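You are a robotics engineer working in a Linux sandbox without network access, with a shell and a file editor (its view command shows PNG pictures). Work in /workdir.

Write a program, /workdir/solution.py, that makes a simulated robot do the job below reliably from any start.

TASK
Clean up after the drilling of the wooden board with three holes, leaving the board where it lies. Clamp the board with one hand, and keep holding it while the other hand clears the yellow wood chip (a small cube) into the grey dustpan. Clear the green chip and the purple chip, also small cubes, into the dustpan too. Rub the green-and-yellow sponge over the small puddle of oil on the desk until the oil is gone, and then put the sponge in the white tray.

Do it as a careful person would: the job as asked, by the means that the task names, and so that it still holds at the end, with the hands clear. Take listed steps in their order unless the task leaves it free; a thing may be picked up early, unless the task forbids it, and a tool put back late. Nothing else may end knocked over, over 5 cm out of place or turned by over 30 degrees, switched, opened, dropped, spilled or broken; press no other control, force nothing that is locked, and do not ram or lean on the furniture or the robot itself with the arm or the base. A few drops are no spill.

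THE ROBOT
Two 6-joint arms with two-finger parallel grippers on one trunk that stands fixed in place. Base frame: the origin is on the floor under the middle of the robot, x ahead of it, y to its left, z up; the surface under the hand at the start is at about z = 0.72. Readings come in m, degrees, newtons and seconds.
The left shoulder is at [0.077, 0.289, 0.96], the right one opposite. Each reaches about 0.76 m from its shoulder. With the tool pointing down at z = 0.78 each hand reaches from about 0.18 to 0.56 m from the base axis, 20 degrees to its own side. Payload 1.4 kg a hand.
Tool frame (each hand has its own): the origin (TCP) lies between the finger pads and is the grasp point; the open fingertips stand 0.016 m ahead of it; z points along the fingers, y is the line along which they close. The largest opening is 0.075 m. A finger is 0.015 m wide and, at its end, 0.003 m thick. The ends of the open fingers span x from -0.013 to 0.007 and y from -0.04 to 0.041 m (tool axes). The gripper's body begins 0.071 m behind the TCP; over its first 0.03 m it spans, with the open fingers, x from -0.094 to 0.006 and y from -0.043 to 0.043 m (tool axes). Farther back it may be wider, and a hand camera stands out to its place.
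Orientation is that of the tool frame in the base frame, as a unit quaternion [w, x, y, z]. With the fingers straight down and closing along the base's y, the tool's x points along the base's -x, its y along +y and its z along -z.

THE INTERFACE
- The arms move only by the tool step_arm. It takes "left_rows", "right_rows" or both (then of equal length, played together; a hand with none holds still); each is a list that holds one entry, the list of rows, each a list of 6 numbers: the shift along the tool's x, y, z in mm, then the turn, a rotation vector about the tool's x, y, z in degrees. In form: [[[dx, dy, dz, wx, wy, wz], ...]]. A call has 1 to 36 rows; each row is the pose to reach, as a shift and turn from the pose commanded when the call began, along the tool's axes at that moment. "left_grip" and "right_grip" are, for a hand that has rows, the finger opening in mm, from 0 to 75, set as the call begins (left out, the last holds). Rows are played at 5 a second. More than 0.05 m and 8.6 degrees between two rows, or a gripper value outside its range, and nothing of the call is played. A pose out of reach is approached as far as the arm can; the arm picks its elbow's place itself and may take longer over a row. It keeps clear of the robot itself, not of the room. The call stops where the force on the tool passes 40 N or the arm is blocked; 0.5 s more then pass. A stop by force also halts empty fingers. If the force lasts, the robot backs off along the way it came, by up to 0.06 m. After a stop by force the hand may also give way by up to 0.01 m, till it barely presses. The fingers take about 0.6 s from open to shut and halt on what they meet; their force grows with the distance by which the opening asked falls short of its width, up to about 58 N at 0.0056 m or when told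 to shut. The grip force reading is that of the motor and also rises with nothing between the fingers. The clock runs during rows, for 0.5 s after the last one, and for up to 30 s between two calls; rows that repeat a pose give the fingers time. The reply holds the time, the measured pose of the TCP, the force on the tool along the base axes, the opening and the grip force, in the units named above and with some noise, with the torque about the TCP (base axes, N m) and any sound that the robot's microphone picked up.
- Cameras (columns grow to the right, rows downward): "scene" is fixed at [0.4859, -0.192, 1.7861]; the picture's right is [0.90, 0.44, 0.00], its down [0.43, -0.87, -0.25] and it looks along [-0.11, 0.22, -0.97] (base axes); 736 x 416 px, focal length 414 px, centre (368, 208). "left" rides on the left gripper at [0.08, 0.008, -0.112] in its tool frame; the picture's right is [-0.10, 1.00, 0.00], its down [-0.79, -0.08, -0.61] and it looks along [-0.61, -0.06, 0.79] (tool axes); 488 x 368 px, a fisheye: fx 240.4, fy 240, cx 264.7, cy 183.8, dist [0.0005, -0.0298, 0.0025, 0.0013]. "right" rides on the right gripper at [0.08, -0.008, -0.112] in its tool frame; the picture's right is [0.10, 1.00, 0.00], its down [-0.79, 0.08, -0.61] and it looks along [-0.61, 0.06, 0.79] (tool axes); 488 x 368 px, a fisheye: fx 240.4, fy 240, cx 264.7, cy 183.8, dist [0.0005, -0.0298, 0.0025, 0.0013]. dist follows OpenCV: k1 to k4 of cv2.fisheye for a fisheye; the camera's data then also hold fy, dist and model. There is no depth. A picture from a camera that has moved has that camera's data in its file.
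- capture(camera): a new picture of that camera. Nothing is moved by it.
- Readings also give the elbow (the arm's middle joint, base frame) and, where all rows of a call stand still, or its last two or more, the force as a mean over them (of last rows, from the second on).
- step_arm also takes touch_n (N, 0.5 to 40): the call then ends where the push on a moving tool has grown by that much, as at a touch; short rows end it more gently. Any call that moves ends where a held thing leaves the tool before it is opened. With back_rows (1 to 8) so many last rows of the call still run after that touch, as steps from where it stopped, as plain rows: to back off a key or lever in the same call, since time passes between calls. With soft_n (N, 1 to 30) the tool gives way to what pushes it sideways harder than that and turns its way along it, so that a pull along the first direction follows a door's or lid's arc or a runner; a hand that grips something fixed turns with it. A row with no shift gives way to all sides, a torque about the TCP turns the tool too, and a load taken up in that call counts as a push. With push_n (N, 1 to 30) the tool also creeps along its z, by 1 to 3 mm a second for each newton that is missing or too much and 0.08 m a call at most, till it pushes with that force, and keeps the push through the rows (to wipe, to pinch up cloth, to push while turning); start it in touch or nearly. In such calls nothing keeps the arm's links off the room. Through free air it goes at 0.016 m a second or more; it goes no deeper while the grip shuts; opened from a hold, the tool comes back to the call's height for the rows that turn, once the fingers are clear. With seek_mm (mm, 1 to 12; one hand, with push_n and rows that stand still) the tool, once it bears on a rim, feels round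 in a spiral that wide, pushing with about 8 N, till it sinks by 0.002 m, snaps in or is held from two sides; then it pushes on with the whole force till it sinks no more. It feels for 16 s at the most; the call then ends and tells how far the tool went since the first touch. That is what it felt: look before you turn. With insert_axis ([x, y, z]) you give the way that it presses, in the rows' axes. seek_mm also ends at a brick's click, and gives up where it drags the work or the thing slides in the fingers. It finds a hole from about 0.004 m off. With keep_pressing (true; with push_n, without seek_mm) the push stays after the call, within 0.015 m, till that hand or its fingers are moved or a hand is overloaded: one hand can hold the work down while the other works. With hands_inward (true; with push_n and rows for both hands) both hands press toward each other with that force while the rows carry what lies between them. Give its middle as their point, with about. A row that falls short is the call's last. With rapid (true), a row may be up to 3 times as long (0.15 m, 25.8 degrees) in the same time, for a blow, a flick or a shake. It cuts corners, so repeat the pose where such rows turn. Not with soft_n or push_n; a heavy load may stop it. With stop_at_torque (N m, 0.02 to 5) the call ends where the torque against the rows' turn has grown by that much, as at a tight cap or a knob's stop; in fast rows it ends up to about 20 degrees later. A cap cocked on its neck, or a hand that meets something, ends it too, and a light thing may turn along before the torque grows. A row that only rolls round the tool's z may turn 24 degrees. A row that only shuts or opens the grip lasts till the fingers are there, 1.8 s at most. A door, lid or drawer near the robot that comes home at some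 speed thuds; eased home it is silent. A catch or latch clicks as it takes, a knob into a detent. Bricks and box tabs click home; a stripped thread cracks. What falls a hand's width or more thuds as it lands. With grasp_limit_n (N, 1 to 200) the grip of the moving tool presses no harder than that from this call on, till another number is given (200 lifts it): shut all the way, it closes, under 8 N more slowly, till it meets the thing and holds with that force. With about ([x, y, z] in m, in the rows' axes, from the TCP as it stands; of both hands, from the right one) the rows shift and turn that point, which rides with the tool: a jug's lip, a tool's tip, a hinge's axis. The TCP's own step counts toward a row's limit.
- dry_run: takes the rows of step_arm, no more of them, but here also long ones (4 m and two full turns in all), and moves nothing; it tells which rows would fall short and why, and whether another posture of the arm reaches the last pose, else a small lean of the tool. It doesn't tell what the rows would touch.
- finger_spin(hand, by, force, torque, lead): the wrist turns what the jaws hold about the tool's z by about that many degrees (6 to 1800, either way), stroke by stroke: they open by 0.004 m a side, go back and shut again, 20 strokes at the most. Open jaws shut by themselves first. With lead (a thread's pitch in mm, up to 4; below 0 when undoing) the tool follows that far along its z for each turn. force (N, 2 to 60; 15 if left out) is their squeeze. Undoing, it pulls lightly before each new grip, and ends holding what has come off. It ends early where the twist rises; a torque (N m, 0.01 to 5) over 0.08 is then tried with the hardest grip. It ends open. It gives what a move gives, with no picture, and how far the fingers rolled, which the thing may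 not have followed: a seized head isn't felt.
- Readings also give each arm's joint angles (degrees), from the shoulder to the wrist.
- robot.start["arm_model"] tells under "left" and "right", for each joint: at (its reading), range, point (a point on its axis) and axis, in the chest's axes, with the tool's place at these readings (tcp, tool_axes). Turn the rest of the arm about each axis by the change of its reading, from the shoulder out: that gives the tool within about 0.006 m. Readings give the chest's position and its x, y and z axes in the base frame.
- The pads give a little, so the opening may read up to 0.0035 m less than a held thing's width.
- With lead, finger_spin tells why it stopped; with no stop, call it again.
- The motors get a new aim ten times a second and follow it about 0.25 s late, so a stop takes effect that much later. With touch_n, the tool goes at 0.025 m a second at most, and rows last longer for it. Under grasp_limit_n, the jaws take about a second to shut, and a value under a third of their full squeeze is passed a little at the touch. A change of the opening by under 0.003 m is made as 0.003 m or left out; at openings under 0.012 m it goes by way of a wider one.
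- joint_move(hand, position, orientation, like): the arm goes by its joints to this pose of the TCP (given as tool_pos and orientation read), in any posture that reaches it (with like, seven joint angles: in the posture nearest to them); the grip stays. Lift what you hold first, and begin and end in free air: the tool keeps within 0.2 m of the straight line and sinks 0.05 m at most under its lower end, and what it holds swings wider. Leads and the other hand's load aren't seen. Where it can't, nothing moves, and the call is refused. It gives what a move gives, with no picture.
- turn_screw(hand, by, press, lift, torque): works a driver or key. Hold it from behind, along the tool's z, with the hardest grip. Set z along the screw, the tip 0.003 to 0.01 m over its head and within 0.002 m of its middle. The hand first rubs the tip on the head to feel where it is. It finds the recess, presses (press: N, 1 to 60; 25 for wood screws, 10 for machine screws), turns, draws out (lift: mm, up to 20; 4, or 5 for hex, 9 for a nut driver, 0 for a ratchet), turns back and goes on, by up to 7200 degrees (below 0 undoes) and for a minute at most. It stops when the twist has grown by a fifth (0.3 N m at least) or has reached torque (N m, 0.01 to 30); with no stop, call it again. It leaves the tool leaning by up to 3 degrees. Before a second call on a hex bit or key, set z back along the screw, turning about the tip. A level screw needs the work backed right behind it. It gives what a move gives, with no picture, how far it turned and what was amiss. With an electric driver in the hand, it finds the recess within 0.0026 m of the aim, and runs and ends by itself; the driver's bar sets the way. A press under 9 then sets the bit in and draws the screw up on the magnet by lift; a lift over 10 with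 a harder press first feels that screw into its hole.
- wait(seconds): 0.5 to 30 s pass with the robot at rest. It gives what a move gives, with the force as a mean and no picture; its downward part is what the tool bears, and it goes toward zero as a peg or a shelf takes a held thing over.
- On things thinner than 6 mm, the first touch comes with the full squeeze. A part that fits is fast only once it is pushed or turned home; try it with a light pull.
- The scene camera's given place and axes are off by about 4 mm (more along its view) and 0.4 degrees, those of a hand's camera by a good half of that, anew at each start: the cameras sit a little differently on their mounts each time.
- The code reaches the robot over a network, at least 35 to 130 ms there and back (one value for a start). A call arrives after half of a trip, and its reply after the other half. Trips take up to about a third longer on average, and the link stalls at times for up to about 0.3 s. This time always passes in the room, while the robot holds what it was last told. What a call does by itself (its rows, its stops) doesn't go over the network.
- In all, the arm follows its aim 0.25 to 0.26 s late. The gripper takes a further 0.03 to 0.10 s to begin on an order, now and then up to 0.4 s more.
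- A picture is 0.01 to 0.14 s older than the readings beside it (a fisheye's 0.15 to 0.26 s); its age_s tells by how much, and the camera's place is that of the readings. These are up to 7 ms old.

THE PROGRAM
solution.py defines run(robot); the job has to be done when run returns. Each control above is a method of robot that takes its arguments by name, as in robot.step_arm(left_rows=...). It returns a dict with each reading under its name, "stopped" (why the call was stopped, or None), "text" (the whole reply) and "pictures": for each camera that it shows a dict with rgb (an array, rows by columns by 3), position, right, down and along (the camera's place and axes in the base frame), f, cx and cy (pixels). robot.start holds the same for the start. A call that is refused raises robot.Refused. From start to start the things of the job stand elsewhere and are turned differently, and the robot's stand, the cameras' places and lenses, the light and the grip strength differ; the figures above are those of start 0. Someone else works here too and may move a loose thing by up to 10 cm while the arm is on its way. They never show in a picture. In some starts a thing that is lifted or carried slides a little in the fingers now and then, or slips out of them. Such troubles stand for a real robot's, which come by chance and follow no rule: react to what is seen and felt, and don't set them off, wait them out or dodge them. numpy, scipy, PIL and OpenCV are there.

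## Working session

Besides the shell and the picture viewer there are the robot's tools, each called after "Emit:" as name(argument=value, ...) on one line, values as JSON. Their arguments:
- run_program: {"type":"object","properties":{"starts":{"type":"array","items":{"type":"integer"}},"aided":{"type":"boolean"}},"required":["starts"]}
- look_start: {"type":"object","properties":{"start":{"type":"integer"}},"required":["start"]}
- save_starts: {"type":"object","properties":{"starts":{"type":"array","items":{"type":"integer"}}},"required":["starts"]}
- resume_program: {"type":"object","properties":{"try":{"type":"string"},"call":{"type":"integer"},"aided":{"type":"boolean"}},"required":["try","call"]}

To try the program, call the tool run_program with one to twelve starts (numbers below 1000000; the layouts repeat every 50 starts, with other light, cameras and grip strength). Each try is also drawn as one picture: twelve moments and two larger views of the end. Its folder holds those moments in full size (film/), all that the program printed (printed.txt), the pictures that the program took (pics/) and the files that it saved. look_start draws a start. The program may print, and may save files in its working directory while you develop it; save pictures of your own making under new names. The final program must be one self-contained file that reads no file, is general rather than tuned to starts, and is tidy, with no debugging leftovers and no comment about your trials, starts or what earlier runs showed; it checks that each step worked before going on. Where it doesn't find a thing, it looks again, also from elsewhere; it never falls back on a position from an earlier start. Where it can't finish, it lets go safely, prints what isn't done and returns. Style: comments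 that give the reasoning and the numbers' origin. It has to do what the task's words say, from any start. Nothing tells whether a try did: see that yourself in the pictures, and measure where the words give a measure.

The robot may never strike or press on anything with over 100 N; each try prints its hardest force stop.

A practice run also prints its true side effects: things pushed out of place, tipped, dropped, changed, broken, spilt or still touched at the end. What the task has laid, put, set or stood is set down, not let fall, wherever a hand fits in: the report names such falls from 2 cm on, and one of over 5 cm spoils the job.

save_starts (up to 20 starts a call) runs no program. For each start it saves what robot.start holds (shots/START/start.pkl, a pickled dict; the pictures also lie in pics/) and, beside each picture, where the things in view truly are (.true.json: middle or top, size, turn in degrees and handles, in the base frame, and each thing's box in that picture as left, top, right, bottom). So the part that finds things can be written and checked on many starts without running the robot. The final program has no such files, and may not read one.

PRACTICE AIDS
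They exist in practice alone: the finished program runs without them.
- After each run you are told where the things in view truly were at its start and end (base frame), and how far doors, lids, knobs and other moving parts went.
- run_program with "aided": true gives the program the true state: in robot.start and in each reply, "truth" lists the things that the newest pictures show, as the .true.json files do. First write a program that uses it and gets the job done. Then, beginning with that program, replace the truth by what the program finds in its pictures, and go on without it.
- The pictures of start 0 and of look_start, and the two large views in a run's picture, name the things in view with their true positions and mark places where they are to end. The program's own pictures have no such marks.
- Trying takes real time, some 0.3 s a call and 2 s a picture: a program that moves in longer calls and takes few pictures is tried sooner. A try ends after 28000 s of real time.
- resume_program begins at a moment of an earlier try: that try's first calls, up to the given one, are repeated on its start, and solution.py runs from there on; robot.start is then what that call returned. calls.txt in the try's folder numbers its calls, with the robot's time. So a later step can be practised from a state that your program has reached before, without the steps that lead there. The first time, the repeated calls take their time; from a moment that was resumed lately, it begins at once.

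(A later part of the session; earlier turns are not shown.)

```bash
cd /workdir && sed -n 1400,1845p solution.py
```

```text
                turned = min(turned, twist, key=abs)
            if np.linalg.norm(off) > 0.04 or abs(off[2]) > 0.01 or abs(turned) > 0.3:               # beyond both cameras' errors
                self.things[name] = place
                arm.errors[name] = arm.error - off * [1, 1, 0] * 0.015 / max(np.linalg.norm(off), 0.04)     # a little, in case it isn't
                raise Setback(f"the {name} has been moved")
        # Two good looks agree within 5 mm. Only the tray is large enough for a plain second look to overrule the first.
        if found and (not again or np.linalg.norm(off) < 0.015 or name == "tray" and found[2] > 2.2):
            arm.error = arm.errors[name] = arm.error + true[:3, 3] - read[:3, 3] - off
            twist, tilt = arm.sighting = (turned, true[:3, :3] @ read[:3, :3].T)
        elif needed:
            del self.things[name]
            raise Setback(f"the {arm.hand} hand doesn't see the {name}")
        T = stance.T
        seen = placed(known + [0, 0, 0, twist]) @ inv(placed(known)) @ T
        # A few degrees matter less than reach and room: near their ends, the turn is left out.
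        turns = Rotation.from_rotvec(np.outer((1, 0.5, 0), rotvec(tilt.T @ seen[:3, :3] @ T[:3, :3].T))).as_matrix()
        options = pose(seen[:3, 3], turns @ T[:3, :3])
        q = joints(arm, np.stack([options, shifted(options, stance.way)], 1))
        room = gaps(self.in_the_way(arm)[None], arm_balls(arm, q, arm.tool_balls()).reshape(3, -1, 4))[0]
        cost = [0, 0.3, 1.2] + 6 * short_of(room - GUARD, 0.03) + strain(q).max(1)
        cost[(slack(q).min(1) < 0) | (room < GUARD - 0.003)] = np.inf
        if cost.min() == np.inf:
            raise Setback(f"as the {arm.hand} hand sees the {name}, it can't get there this way")
        return options[cost.argmin()]

    # ------------------------------------------------------------ planning

    def costs(self, options):
        """A stance costs more for each time it has been tried, so that a retry goes about it differently."""
        return np.array([option.cost for option in options]) + sum(0.8 * alike(options, T) for T in self.tried)

    def placing(self, arm, name, hold, spots, other_balls=None):
        options = placings(arm, name, hold, spots, self.boxes(name)) if len(spots) else []
        if not options:
            return Stance(np.inf)
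        cost = self.costs(options) + crowding(gaps(self.in_the_way(arm, other_balls)[None], bulk(options))[0])
        return options[cost.argmin()]._replace(cost=cost.min())

    def pairing(self, arm, picks, partners):
        return self.costs(picks)[:, None] + self.costs(partners) + crowding(gaps(bulk(picks), self.in_the_way(arm, bulk(partners))))

    def plan(self, arm, name, goals, partners=None):
        """The best way for an arm to take a thing to each of goals(arm), which are sets of spots, while
        the other arm is in one of the partner stances, or where it is now. Gives cost, grasp and partner."""
        arm.attend(name)
        if partners is None:
            partners = [Stance(0, self.other(arm).at, balls=self.other(arm).balls())]
        picks = grasps(arm, name, self.things[name], self.boxes(name))
        best = (np.inf, None, None)
        if not picks or not partners:
            return best
        total = self.pairing(arm, picks, partners)
        goals = goals(arm)
        for _ in range(25):
            i, j = np.unravel_index(total.argmin(), total.shape)
            if total[i, j] >= best[0] - 0.3:
                break
            pick, partner = picks[i], partners[j]
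            hold = hold_of(name, self.things[name], pick.T)
            puts = [pick._replace(cost=0)]
            if pick.draw is None:
                puts = [self.placing(arm, name, hold, spots, partner.balls) for spots in goals]
            cost = total[i, j] + sum(put.cost for put in puts)
            if cost < best[0]:
                park, there, on = joints(arm, np.array([arm.rest, hover_of(pick), hover_of(puts[0])]))
                empty, other = hand_balls(arm, pick.opening), self.in_the_way(arm, partner.balls)
                if (route(arm, park, there, empty, self.boxes(), other)
                        and route(arm, there, on, np.vstack([empty, load_balls(name, hold)]), self.boxes(name), other)):
                    best = (cost, pick, partner)
            total[np.ix_(alike(picks, pick.T), alike(partners, partner.T))] = np.inf
        return best

    def choose(self, name, vessel, goals, partners=((None, 0),)):
        """The arm, grasp and partner stance with which to take a thing; first the arm on its vessel's side.
        partners lists the kinds of partner stances, each with what it costs to resort to them."""
        best = (np.inf, None, None, None)
        near, far = self.arms if self.things[vessel][1] > 0 else self.arms[::-1]
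        for arm, (kind, extra) in itertools.product((near, far), partners):
            if best[0] > EASY + extra + self.handover(arm, name):
                cost, pick, partner = self.plan(arm, name, goals, kind and self.clamp_options(self.other(arm), kind))
                if arm is far and pick and pick.draw is not None:          # that takes it away from the vessel
                    cost += 6
                best = min(best, (cost + extra, arm, pick, partner), key=lambda entry: entry[0])
        if best[1] is None:
            raise Setback(f"no hand has a way to take the {name} to the {vessel}")
        return best[1:]

    def handover(self, arm, name):
        """The cost of the hands' changing over at the board, as they must if the one far from the pan takes
        the yellow chip. One hand should hold it throughout, so this is kept for when all else has failed."""
        return max(25 - 5 * self.setbacks, 0) if name == "yellow" and arm.side * self.things["pan"][1] < 0 else 0

    def relay_spots(self, arm, name, taker, extra=0.0):
        """Places where the arm could put a thing on the desk for the taker to have it again. They cost
        what that would; for the yellow chip, with the taker's other hand on the board."""
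        boxes, holder = self.boxes(name), self.other(taker)
        partners = [Stance(0, holder.rest, balls=arm_balls(holder, joints(holder, holder.rest), holder.tool_balls()))]
        if name == "yellow":
            partners = clamps(holder, self.things["board"], boxes, self.boxes("board"))[:300:4]
        spots = []
        for x, y, cost in desk_spots(name, self.scene, self.things, self.puddle):
            away = [(x, y) - each.foot[:2] for each in (taker, arm)]
            place = np.array([x, y, DESK, np.arctan2(away[0][1], away[0][0])])     # square to the taker, the sponge lengthwise
            picks = np.linalg.norm(away, axis=1).max() < 0.68 and firm_grasps(taker, name, place, boxes, 30)
            if picks and partners:
                cost += self.pairing(taker, picks, partners).min() + 2 * np.linalg.norm(away[1]) + extra
                spots += [[x, y, DESK, place[3] + np.radians(a + b), cost + abs(b) / 30]
                          for a in range(0, 360, SYMMETRY[name]) for b in (0, -15, 15, -30, 30)]
        return np.array([spot for spot in spots if spot[4] < np.inf]).reshape(-1, 5)

    def chip_spots(self, arm, name):
        """In the pan or, if only the other hand gets there, on the desk for that hand to take it on."""
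        pan = self.things["pan"]
        if arm.side * pan[1] > 0:
            return pan_spots(pan)
        extra = self.handover(arm, name) + 10 * self.set_down.count(name)
        return np.vstack([pan_spots(pan), self.relay_spots(arm, name, self.other(arm), extra)])

    def sponge_spots(self, arm):
        """What the sponge is still to be taken to; the same for either arm."""
        oil = [] if self.wiped or self.puddle is None else [wipe_spots(self.puddle, self.boxes("sponge"))]
        return oil + [tray_spots(self.things["tray"])]

    def clamp_options(self, arm, kind):
        """The stances of a kind in which this arm could hold the board; one that it is in saves letting go."""
        arm.attend("board")
        options = kind(arm, self.things["board"], self.boxes(), self.boxes("board"))
        if arm.clamp:
            return [arm.clamp._replace(cost=0, balls=arm.balls())] + [option._replace(cost=option.cost + 6) for option in options]
        tight = np.minimum(crowding(gaps(self.in_the_way(arm)[None], bulk(options))[0]), 5) if options else []
        return [option._replace(cost=option.cost + extra) for option, extra in zip(options, tight)]

    # ------------------------------------------------------------ taking and putting

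    def approach(self, arm, name, stance):
        """Goes to the stance, steered by a look from above and another from halfway down from the hover."""
        self.tried.append(stance.T)
        arm.attend(name)
        arm.spread = stance.opening
        self.travel(arm, self.lookout(arm, stance), arm.spread)
        arm.hover = shifted(self.sight(arm, name, stance), stance.way)
        arm.settle(arm.hover, 0.004)
        arm.settle(shifted(arm.hover, -0.5 * stance.way), 0.004)
        # If the second look fails twice at this stance, the view is to blame, and the first one has to do.
        needed = sum(alike([stance], T)[0] for T in self.tried) < 2
        for look in range(1 if name in CHIPS else 3):            # the open fingers clear the wider things by 6 mm only
            T = self.sight(arm, name, stance, again=True, needed=needed and not look)
            arm.hover, halfway = shifted(T, stance.way), shifted(T, 0.5 * stance.way)
            centred = abs((inv(halfway) @ arm.at)[1, 3]) < 0.002
            arm.settle(halfway, 0.004 if centred or name in CHIPS else 0.002)
            if centred:
                break
        arm.settle(T)
        if apart(arm.at, T)[0] > 0.007:       # half of the room that the open fingers leave on either side
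            raise Setback(f"the {arm.hand} hand doesn't get to the {name}")

    def clamp(self, arm, stance):
        """Takes hold of the board. If the other hand has it, that one lets go only afterwards, room permitting."""
        other = self.other(arm)
        if not (arm.clamp and arm.clamp.T is stance.T):
            self.unclamp(arm)
            if gaps(self.in_the_way(arm)[None], stance.balls[None])[0, 0] < GUARD + 0.01:
                self.unclamp(other)
            self.approach(arm, "board", stance)
            above = arm.at
            if stance.shut:
                arm.grip(0, 20)
                missed = not arm.holds() or abs(arm.opening - stance.shut) > 0.006
            else:
                arm.bear_down(9)
                missed = apart(above, arm.at)[0] > 0.015         # beside the wood, it would sink by 25 mm or more
            if missed:
                raise Setback(f"the {arm.hand} hand has missed the board")
            arm.clamp, arm.seat = stance, arm.reading
        self.unclamp(other)

    def unclamp(self, arm):
        if arm.clamp:
            arm.grip(arm.spread)
            arm.clamp = None
            self.park(arm)

    def check_grips(self):
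        reply = self.robot.wait(seconds=0.5)
        for arm in self.arms:
            arm.read(reply)
            if (arm.load or arm.clamp) and not arm.holds():
                raise Setback(f"the {arm.hand} hand has lost the {arm.load or 'board'}")

    def take(self, arm, name, stance):
        self.approach(arm, name, stance)
        self.check_grips()
        arm.grip(stance.shut, 30)
        if name in CHIPS and 0.033 < arm.opening < 0.0405:       # neither by two faces (30 mm) nor by two edges (42 mm)
            raise Setback(f"the {name} chip sits askew in the {arm.hand} hand")
        arm.load, arm.hold = name, hold_of(name, self.things.pop(name), stance.T)
        if not arm.holds():
            raise Setback(f"the {arm.hand} hand has missed the {name}")
        arm.back_away()

    def draw_near(self, arm, name, stance):
        self.approach(arm, name, stance)
        arm.grip(stance.shut, 20)
        arm.follow(line(arm.at, shifted(stance.draw @ arm.at, 0.003 * UP), 0.006))
        arm.hover = shifted(arm.at, HOVER * UP)
        arm.grip(arm.spread)
        del self.things[name]

    def put(self, arm, spots, vessel=None):
        """Sets the load down at the best of the spots, and looks where it lies."""
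        name = arm.load
        arm.attend(vessel)
        stance = self.placing(arm, name, arm.hold, spots)
        if stance.cost == np.inf:
            raise Setback(f"the {arm.hand} hand has no way to set the {name} down")
        self.tried.append(stance.T)
        at = stance.T @ arm.hold
        height = surface(self.things, name, at[:2, 3])
        T, doubt = stance.T, 0.008
        if height == DESK:                    # nothing to steer by, and the height is the less sure
            self.travel(arm, hover_of(stance))
            doubt = 0.02
        elif height == DESK + TRAY_FLOOR:
            self.travel(arm, self.beside(arm, stance))
            T = self.sight(arm, "tray", stance)
            self.travel(arm, shifted(T, stance.way))
            T = self.sight(arm, "tray", stance, again=True, needed=False)          # from here the sponge may hide too much
        else:
            self.travel(arm, hover_of(stance))
            T = self.sight(arm, "pan", stance)
        arm.hover = shifted(T, stance.way)
        arm.settle(arm.hover, 0.004)
        arm.lower(T, doubt)
        self.check_grips()
        arm.grip(arm.spread if height == DESK else stance.opening)
        arm.load, self.things[name] = None, np.r_[at[:2, 3], height, np.arctan2(at[1, 0], at[0, 0])]
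        if height == DESK:
            self.set_down.append(name)
        arm.back_away()
        found = arm.view().find(name, self.things, self.things[name])
        there = found and np.linalg.norm(found[0][:2] - self.things[name][:2]) < 0.035
        if name not in self.survey() and not there:
            del self.things[name]
            self.locate(name)

    # ------------------------------------------------------------ wiping

    def take_bearings(self, arm):
        """Over the oil, which the held sponge hides, gets the arm's error from the nearer of the board and the tray.
        Tells whether one of them was plainly seen, and no farther off than the arm strays."""
        view = arm.view()
        names = [name for name in ("board", "tray") if name in self.things]
        for name in sorted(names, key=lambda name: np.linalg.norm(self.things[name][:2] - self.puddle)):
            found = view.find(name, self.things, self.things[name], least=2.2)
            if found:
                off = (found[1] @ inv(arm.mount) - view.tool)[:3, 3] - (found[0] - self.things[name])[:3]
                if np.linalg.norm(off) < 0.03:
                    arm.error = arm.errors["oil"] = arm.error + off
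                    return True
        return False

    def rub(self, arm, stance, aside):
        """Lets the sponge sink onto the desk by a light push, then rubs at that height, round a point that lies
        aside from the stance. Under a lasting push it would sink to the fingertips and drag."""
        self.travel(arm, hover_of(stance))
        berth = 0.015 if self.take_bearings(arm) else MARGIN
        berth = max(berth - 0.005 * self.rubs, 0.005)            # nearer to other things with each rub
        heading = np.arctan2(-stance.T[0, 1], stance.T[1, 1])
        shifts = strokes(heading, carried(stance.T, arm.tool_balls()), self.boxes(), aside, berth)
        self.travel(arm, shifted(hover_of(stance), shifts[0]))
        arm.hover = hover_of(stance)
        arm.lower(shifted(stance.T, shifts[0]), 0.02)
        arm.follow(shifted(arm.at, shifts[1:] - shifts[0]))
        arm.hover = shifted(arm.at, stance.way)
        arm.back_away()

    def oil_left(self, arm, stance):
        """Takes the sponge out of the scene camera's way, and gives the points of oil that this sees. The edge of
        the arm's shadow may look the same, but it moves: what shows has to show again with the hand elsewhere."""
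        far, angle = grid((0.13, 0.17, 0.21), YAWS)
        T = shifted(hover_of(stance), far[:, None] * turn(2, angle)[..., 0])
        cost = 10 * np.linalg.norm(T[:, :2, 3] - MIDDLE, axis=1)             # over the desk, in case it slips
        options = stances(arm, T, cost, arm.opening, self.boxes(), [0 * UP], load_balls("sponge", arm.hold))
        aside = [option.T for option in options if not self.scene.hides(option.balls, self.puddle)]

        def look():
            self.travel(arm, next((T for T in aside if apart(T, arm.at)[0] > 0.1), arm.rest))
            self.survey()
            return self.scene.stains(self.things, self.puddle)

        points = look()
        if len(points):
            points = points[np.linalg.norm(points[:, None] - look(), axis=2).min(1, initial=np.inf) < 0.002]
        return points

    # ------------------------------------------------------------ the steps

    def clear(self, name):
        """Brings a chip into the pan, the yellow one with the board held. Drawing it near and a relay take a round each."""
        def goals(arm):
            return [self.chip_spots(arm, name)]

        for _ in range(4):
            self.locate("pan", name, *["board"] * (name == "yellow"))
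            if self.lies_in(name, "pan"):
                return
            arm = self.carrier(name)
            if arm is None and name == "yellow":
                # A pinch holds the board best; pressing on it leaves the other hand more room.
                arm, _, partner = self.choose(name, "pan", goals, ((clamps, 0), (presses, max(12 - 4 * self.setbacks, 0))))
                self.clamp(self.other(arm), partner)
                pick = self.plan(arm, name, goals)[1]            # anew, for the clamp as it has turned out
                if pick is None:
                    raise Setback("the hand on the board is in the way")
                self.take(arm, name, pick)
            elif arm is None:
                arm, pick, _ = self.choose(name, "pan", goals)
                if pick.draw is not None:
                    self.draw_near(arm, name, pick)
                    continue
                self.take(arm, name, pick)
            elif name == "yellow" and not self.other(arm).clamp:
                self.put(arm, self.relay_spots(arm, name, arm))          # the board has got away: begin again
                continue
            self.put(arm, self.chip_spots(arm, name), "pan")
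        if not self.lies_in(name, "pan"):
            raise Setback(f"the {name} chip isn't in the pan")

    def push(self, name, ways, *where):
        """Makes the cheapest push that ways(arm, *where) offers either arm, steered by the named thing."""
        options = []
        for arm in self.arms:
            arm.attend(name)
            options += [(arm, stance) for stance in ways(arm, *where)]
        if not options:
            raise Setback("no hand has a way to lay the sponge flat")
        arm, stance = options[self.costs([stance for _, stance in options]).argmin()]
        self.draw_near(arm, name, stance)

    def lay_sponge_flat(self):
        """A fall or a bad aim may have left it leaning on the tray's rim, or standing on an edge."""
        self.things = {name: place for name, place in self.things.items() if name not in STANDING}
        finds = {name: self.scene.find(name, self.things, least=2.0) for name in ("sponge", *STANDING)}
        name = max(finds, key=lambda name: finds[name][2] if finds[name] else 0)
        if self.on_rim():
            self.things.pop("sponge", None)
            self.push("tray", nudges, self.things["tray"], *self.on_rim(), self.boxes())
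        elif name in STANDING:
            self.things.pop("sponge", None)
            self.things[name] = finds[name][0]
            self.clutter = self.scene.clutter(self.things)
            self.push(name, topplings, name, self.things[name], self.boxes(name))

    def locate_sponge(self):
        """Finds the sponge and the tray."""
        if self.setbacks and not self.carrier("sponge"):
            self.lay_sponge_flat()
        self.locate("sponge", "tray")
        if self.on_rim():
            raise Setback("the sponge leans on the tray's rim")

    def sponge_in_hand(self):
        """The arm that holds the sponge, after taking it if need be."""
        for _ in range(4):
            self.locate_sponge()
            if self.carrier("sponge"):
                return self.carrier("sponge")
            arm, pick, _ = self.choose("sponge", "tray", self.sponge_spots)
            (self.take if pick.draw is None else self.draw_near)(arm, "sponge", pick)
        raise Setback("the sponge can't be taken across its width")

    def wipe(self):
        """Rubs until no oil shows; twice at least, for drops that are too fine to be seen."""
        while not self.wiped and self.rubs < TRIES:
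            self.locate("oil")
            arm = self.sponge_in_hand()
            arm.attend("oil")
            stance = self.placing(arm, "sponge", arm.hold, wipe_spots(self.puddle, self.boxes()))
            if stance.cost == np.inf:
                raise Setback(f"the {arm.hand} hand has no way to get the sponge to the oil")
            self.rub(arm, stance, max(self.flecks, key=np.linalg.norm, default=(0, 0)))
            self.rubs += 1
            self.flecks = self.oil_left(arm, stance) - self.puddle
            self.wiped = self.rubs >= 2 and len(self.flecks) == 0

    def stow_sponge(self):
        self.locate_sponge()
        if not self.lies_in("sponge", "tray"):
            self.put(self.sponge_in_hand(), tray_spots(self.things["tray"]), "tray")
        if not self.lies_in("sponge", "tray"):
            raise Setback("the sponge isn't in the tray")

    def free_hands(self):
        """Sets down whatever is still carried, lets go of the board and parks."""
        for arm in self.arms:
            if arm.load:
                self.put(arm, self.relay_spots(arm, arm.load, arm))
        for arm in self.arms:
            self.unclamp(arm)
            self.park(arm)

    def recover(self):
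        """After a setback: empty fingers open, the hands back away, and the desk is looked at anew."""
        reply = self.robot.wait(seconds=0.5)
        for arm in self.arms:
            arm.read(reply)
            if not ((arm.load or arm.clamp) and arm.holds()):
                arm.load = arm.clamp = None
                if arm.hover is not None:
                    arm.grip(arm.spread)
            if not arm.clamp:
                arm.back_away()
        self.survey()

    def attempt(self, step, *args):
        told = set()
        for self.setbacks in range(TRIES):
            try:
                if self.setbacks:
                    self.recover()
                return step(*args)
            except (Setback, self.robot.Refused) as why:
                if str(why) not in told:
                    print("Setback:", why)
                told.add(str(why))

    def undone(self):
        left = [f"the {name} chip isn't in the dustpan" for name in CHIPS if not self.lies_in(name, "pan")]
        return left + ["the oil isn't wiped up"] * (not self.wiped) + ["the sponge isn't in the tray"] * (not self.lies_in("sponge", "tray"))

    def run(self):
        self.attempt(self.survey)
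        for _ in range(2):                    # the second round mends what the last look shows to be amiss
            for name in CHIPS:
                self.attempt(self.clear, name)
                self.attempt(self.free_hands)
            for step in (self.wipe, self.stow_sponge, self.free_hands):
                self.attempt(step)
            if not self.undone():
                print("The job is done.")
                return
        print("Not done:", "; ".join(self.undone()) + ".")


def run(robot):
    Job(robot).run()
```

View /workdir/runs/075_start1330/film.png

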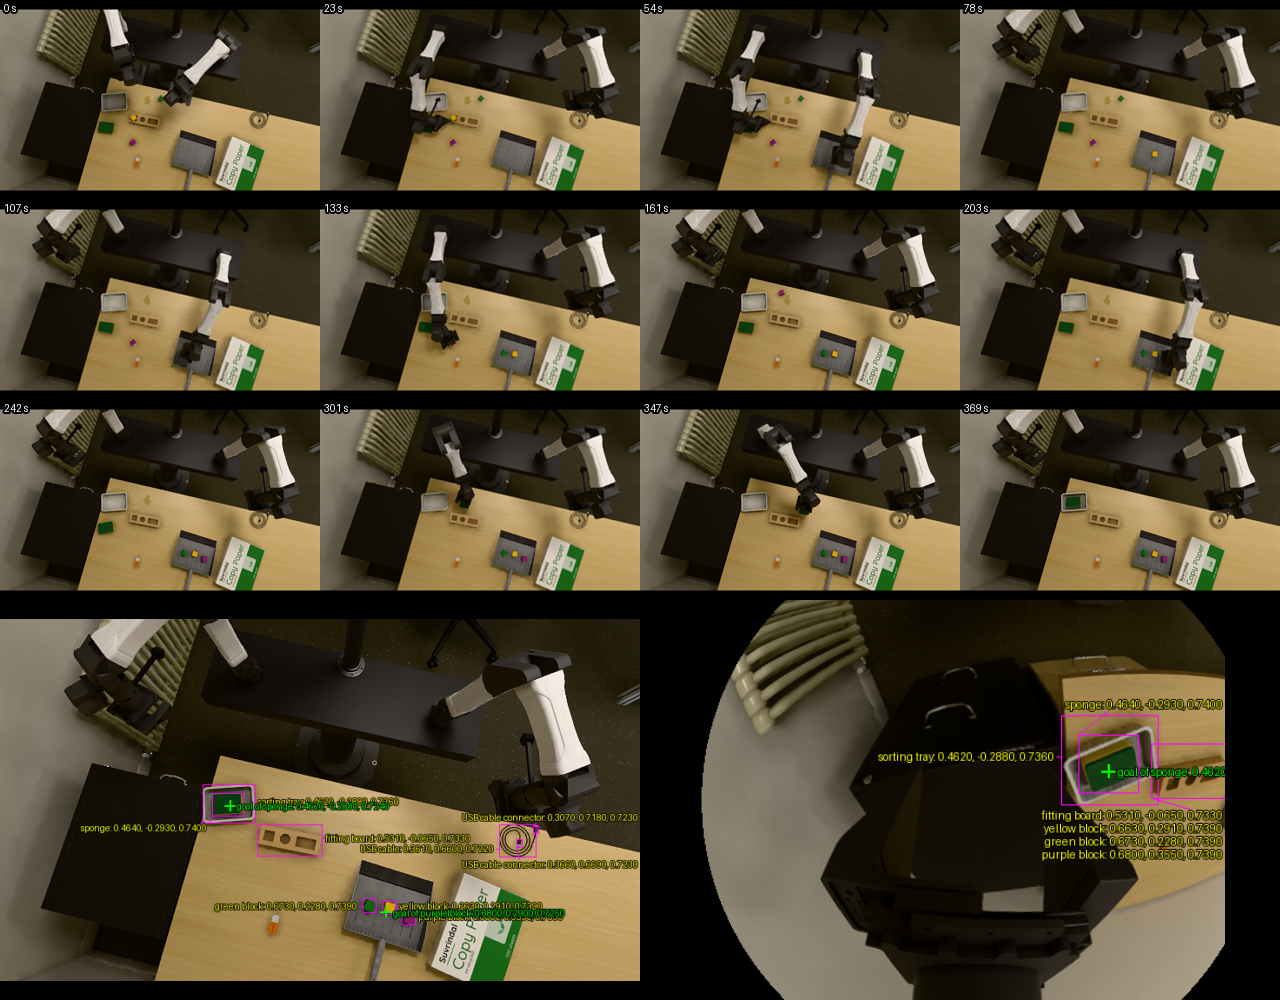

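```bash
cd /workdir && for d in runs/073_* runs/075_*; do echo "$d: $(tr '\n' '|' < $d/printed.txt)"; done; cat old/src_072/[a-f]*.py | cmp - solution.py && echo "final file = the one run"; grep -nE "truth|pickle|\bopen\(|imwrite|start [0-9]" solution.py | head
```

```text
runs/073_start1301: The job is done.|
runs/073_start1303: The job is done.|
runs/073_start1304: Setback: the right hand doesn't get to the board|The job is done.|
runs/073_start1305: The job is done.|
runs/073_start1307: The job is done.|
runs/073_start1309: The job is done.|
runs/073_start1310: Setback: the right hand has lost the sponge|The job is done.|
runs/073_start1313: Setback: as the left hand sees the purple, it can't get there this way|The job is done.|
runs/073_start1314: The job is done.|
runs/073_start1316: The job is done.|
runs/073_start1318: The job is done.|
runs/073_start1319: The job is done.|
runs/075_start1321: The job is done.|
runs/075_start1323: The job is done.|
runs/075_start1326: The job is done.|
runs/075_start1327: Setback: as the left hand sees the purple, it can't get there this way|The job is done.|
runs/075_start1330: The job is done.|
runs/075_start1332: The job is done.|
runs/075_start1334: The job is done.|
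runs/075_start1336: Setback: as the left hand sees the purple, it can't get there this way|The job is done.|
runs/075_start1338: The job is done.|
runs/075_start1340: The job is done.|
runs/075_start1342: The job is done.|
runs/075_start1345: The job is done.|
final file = the one run
```

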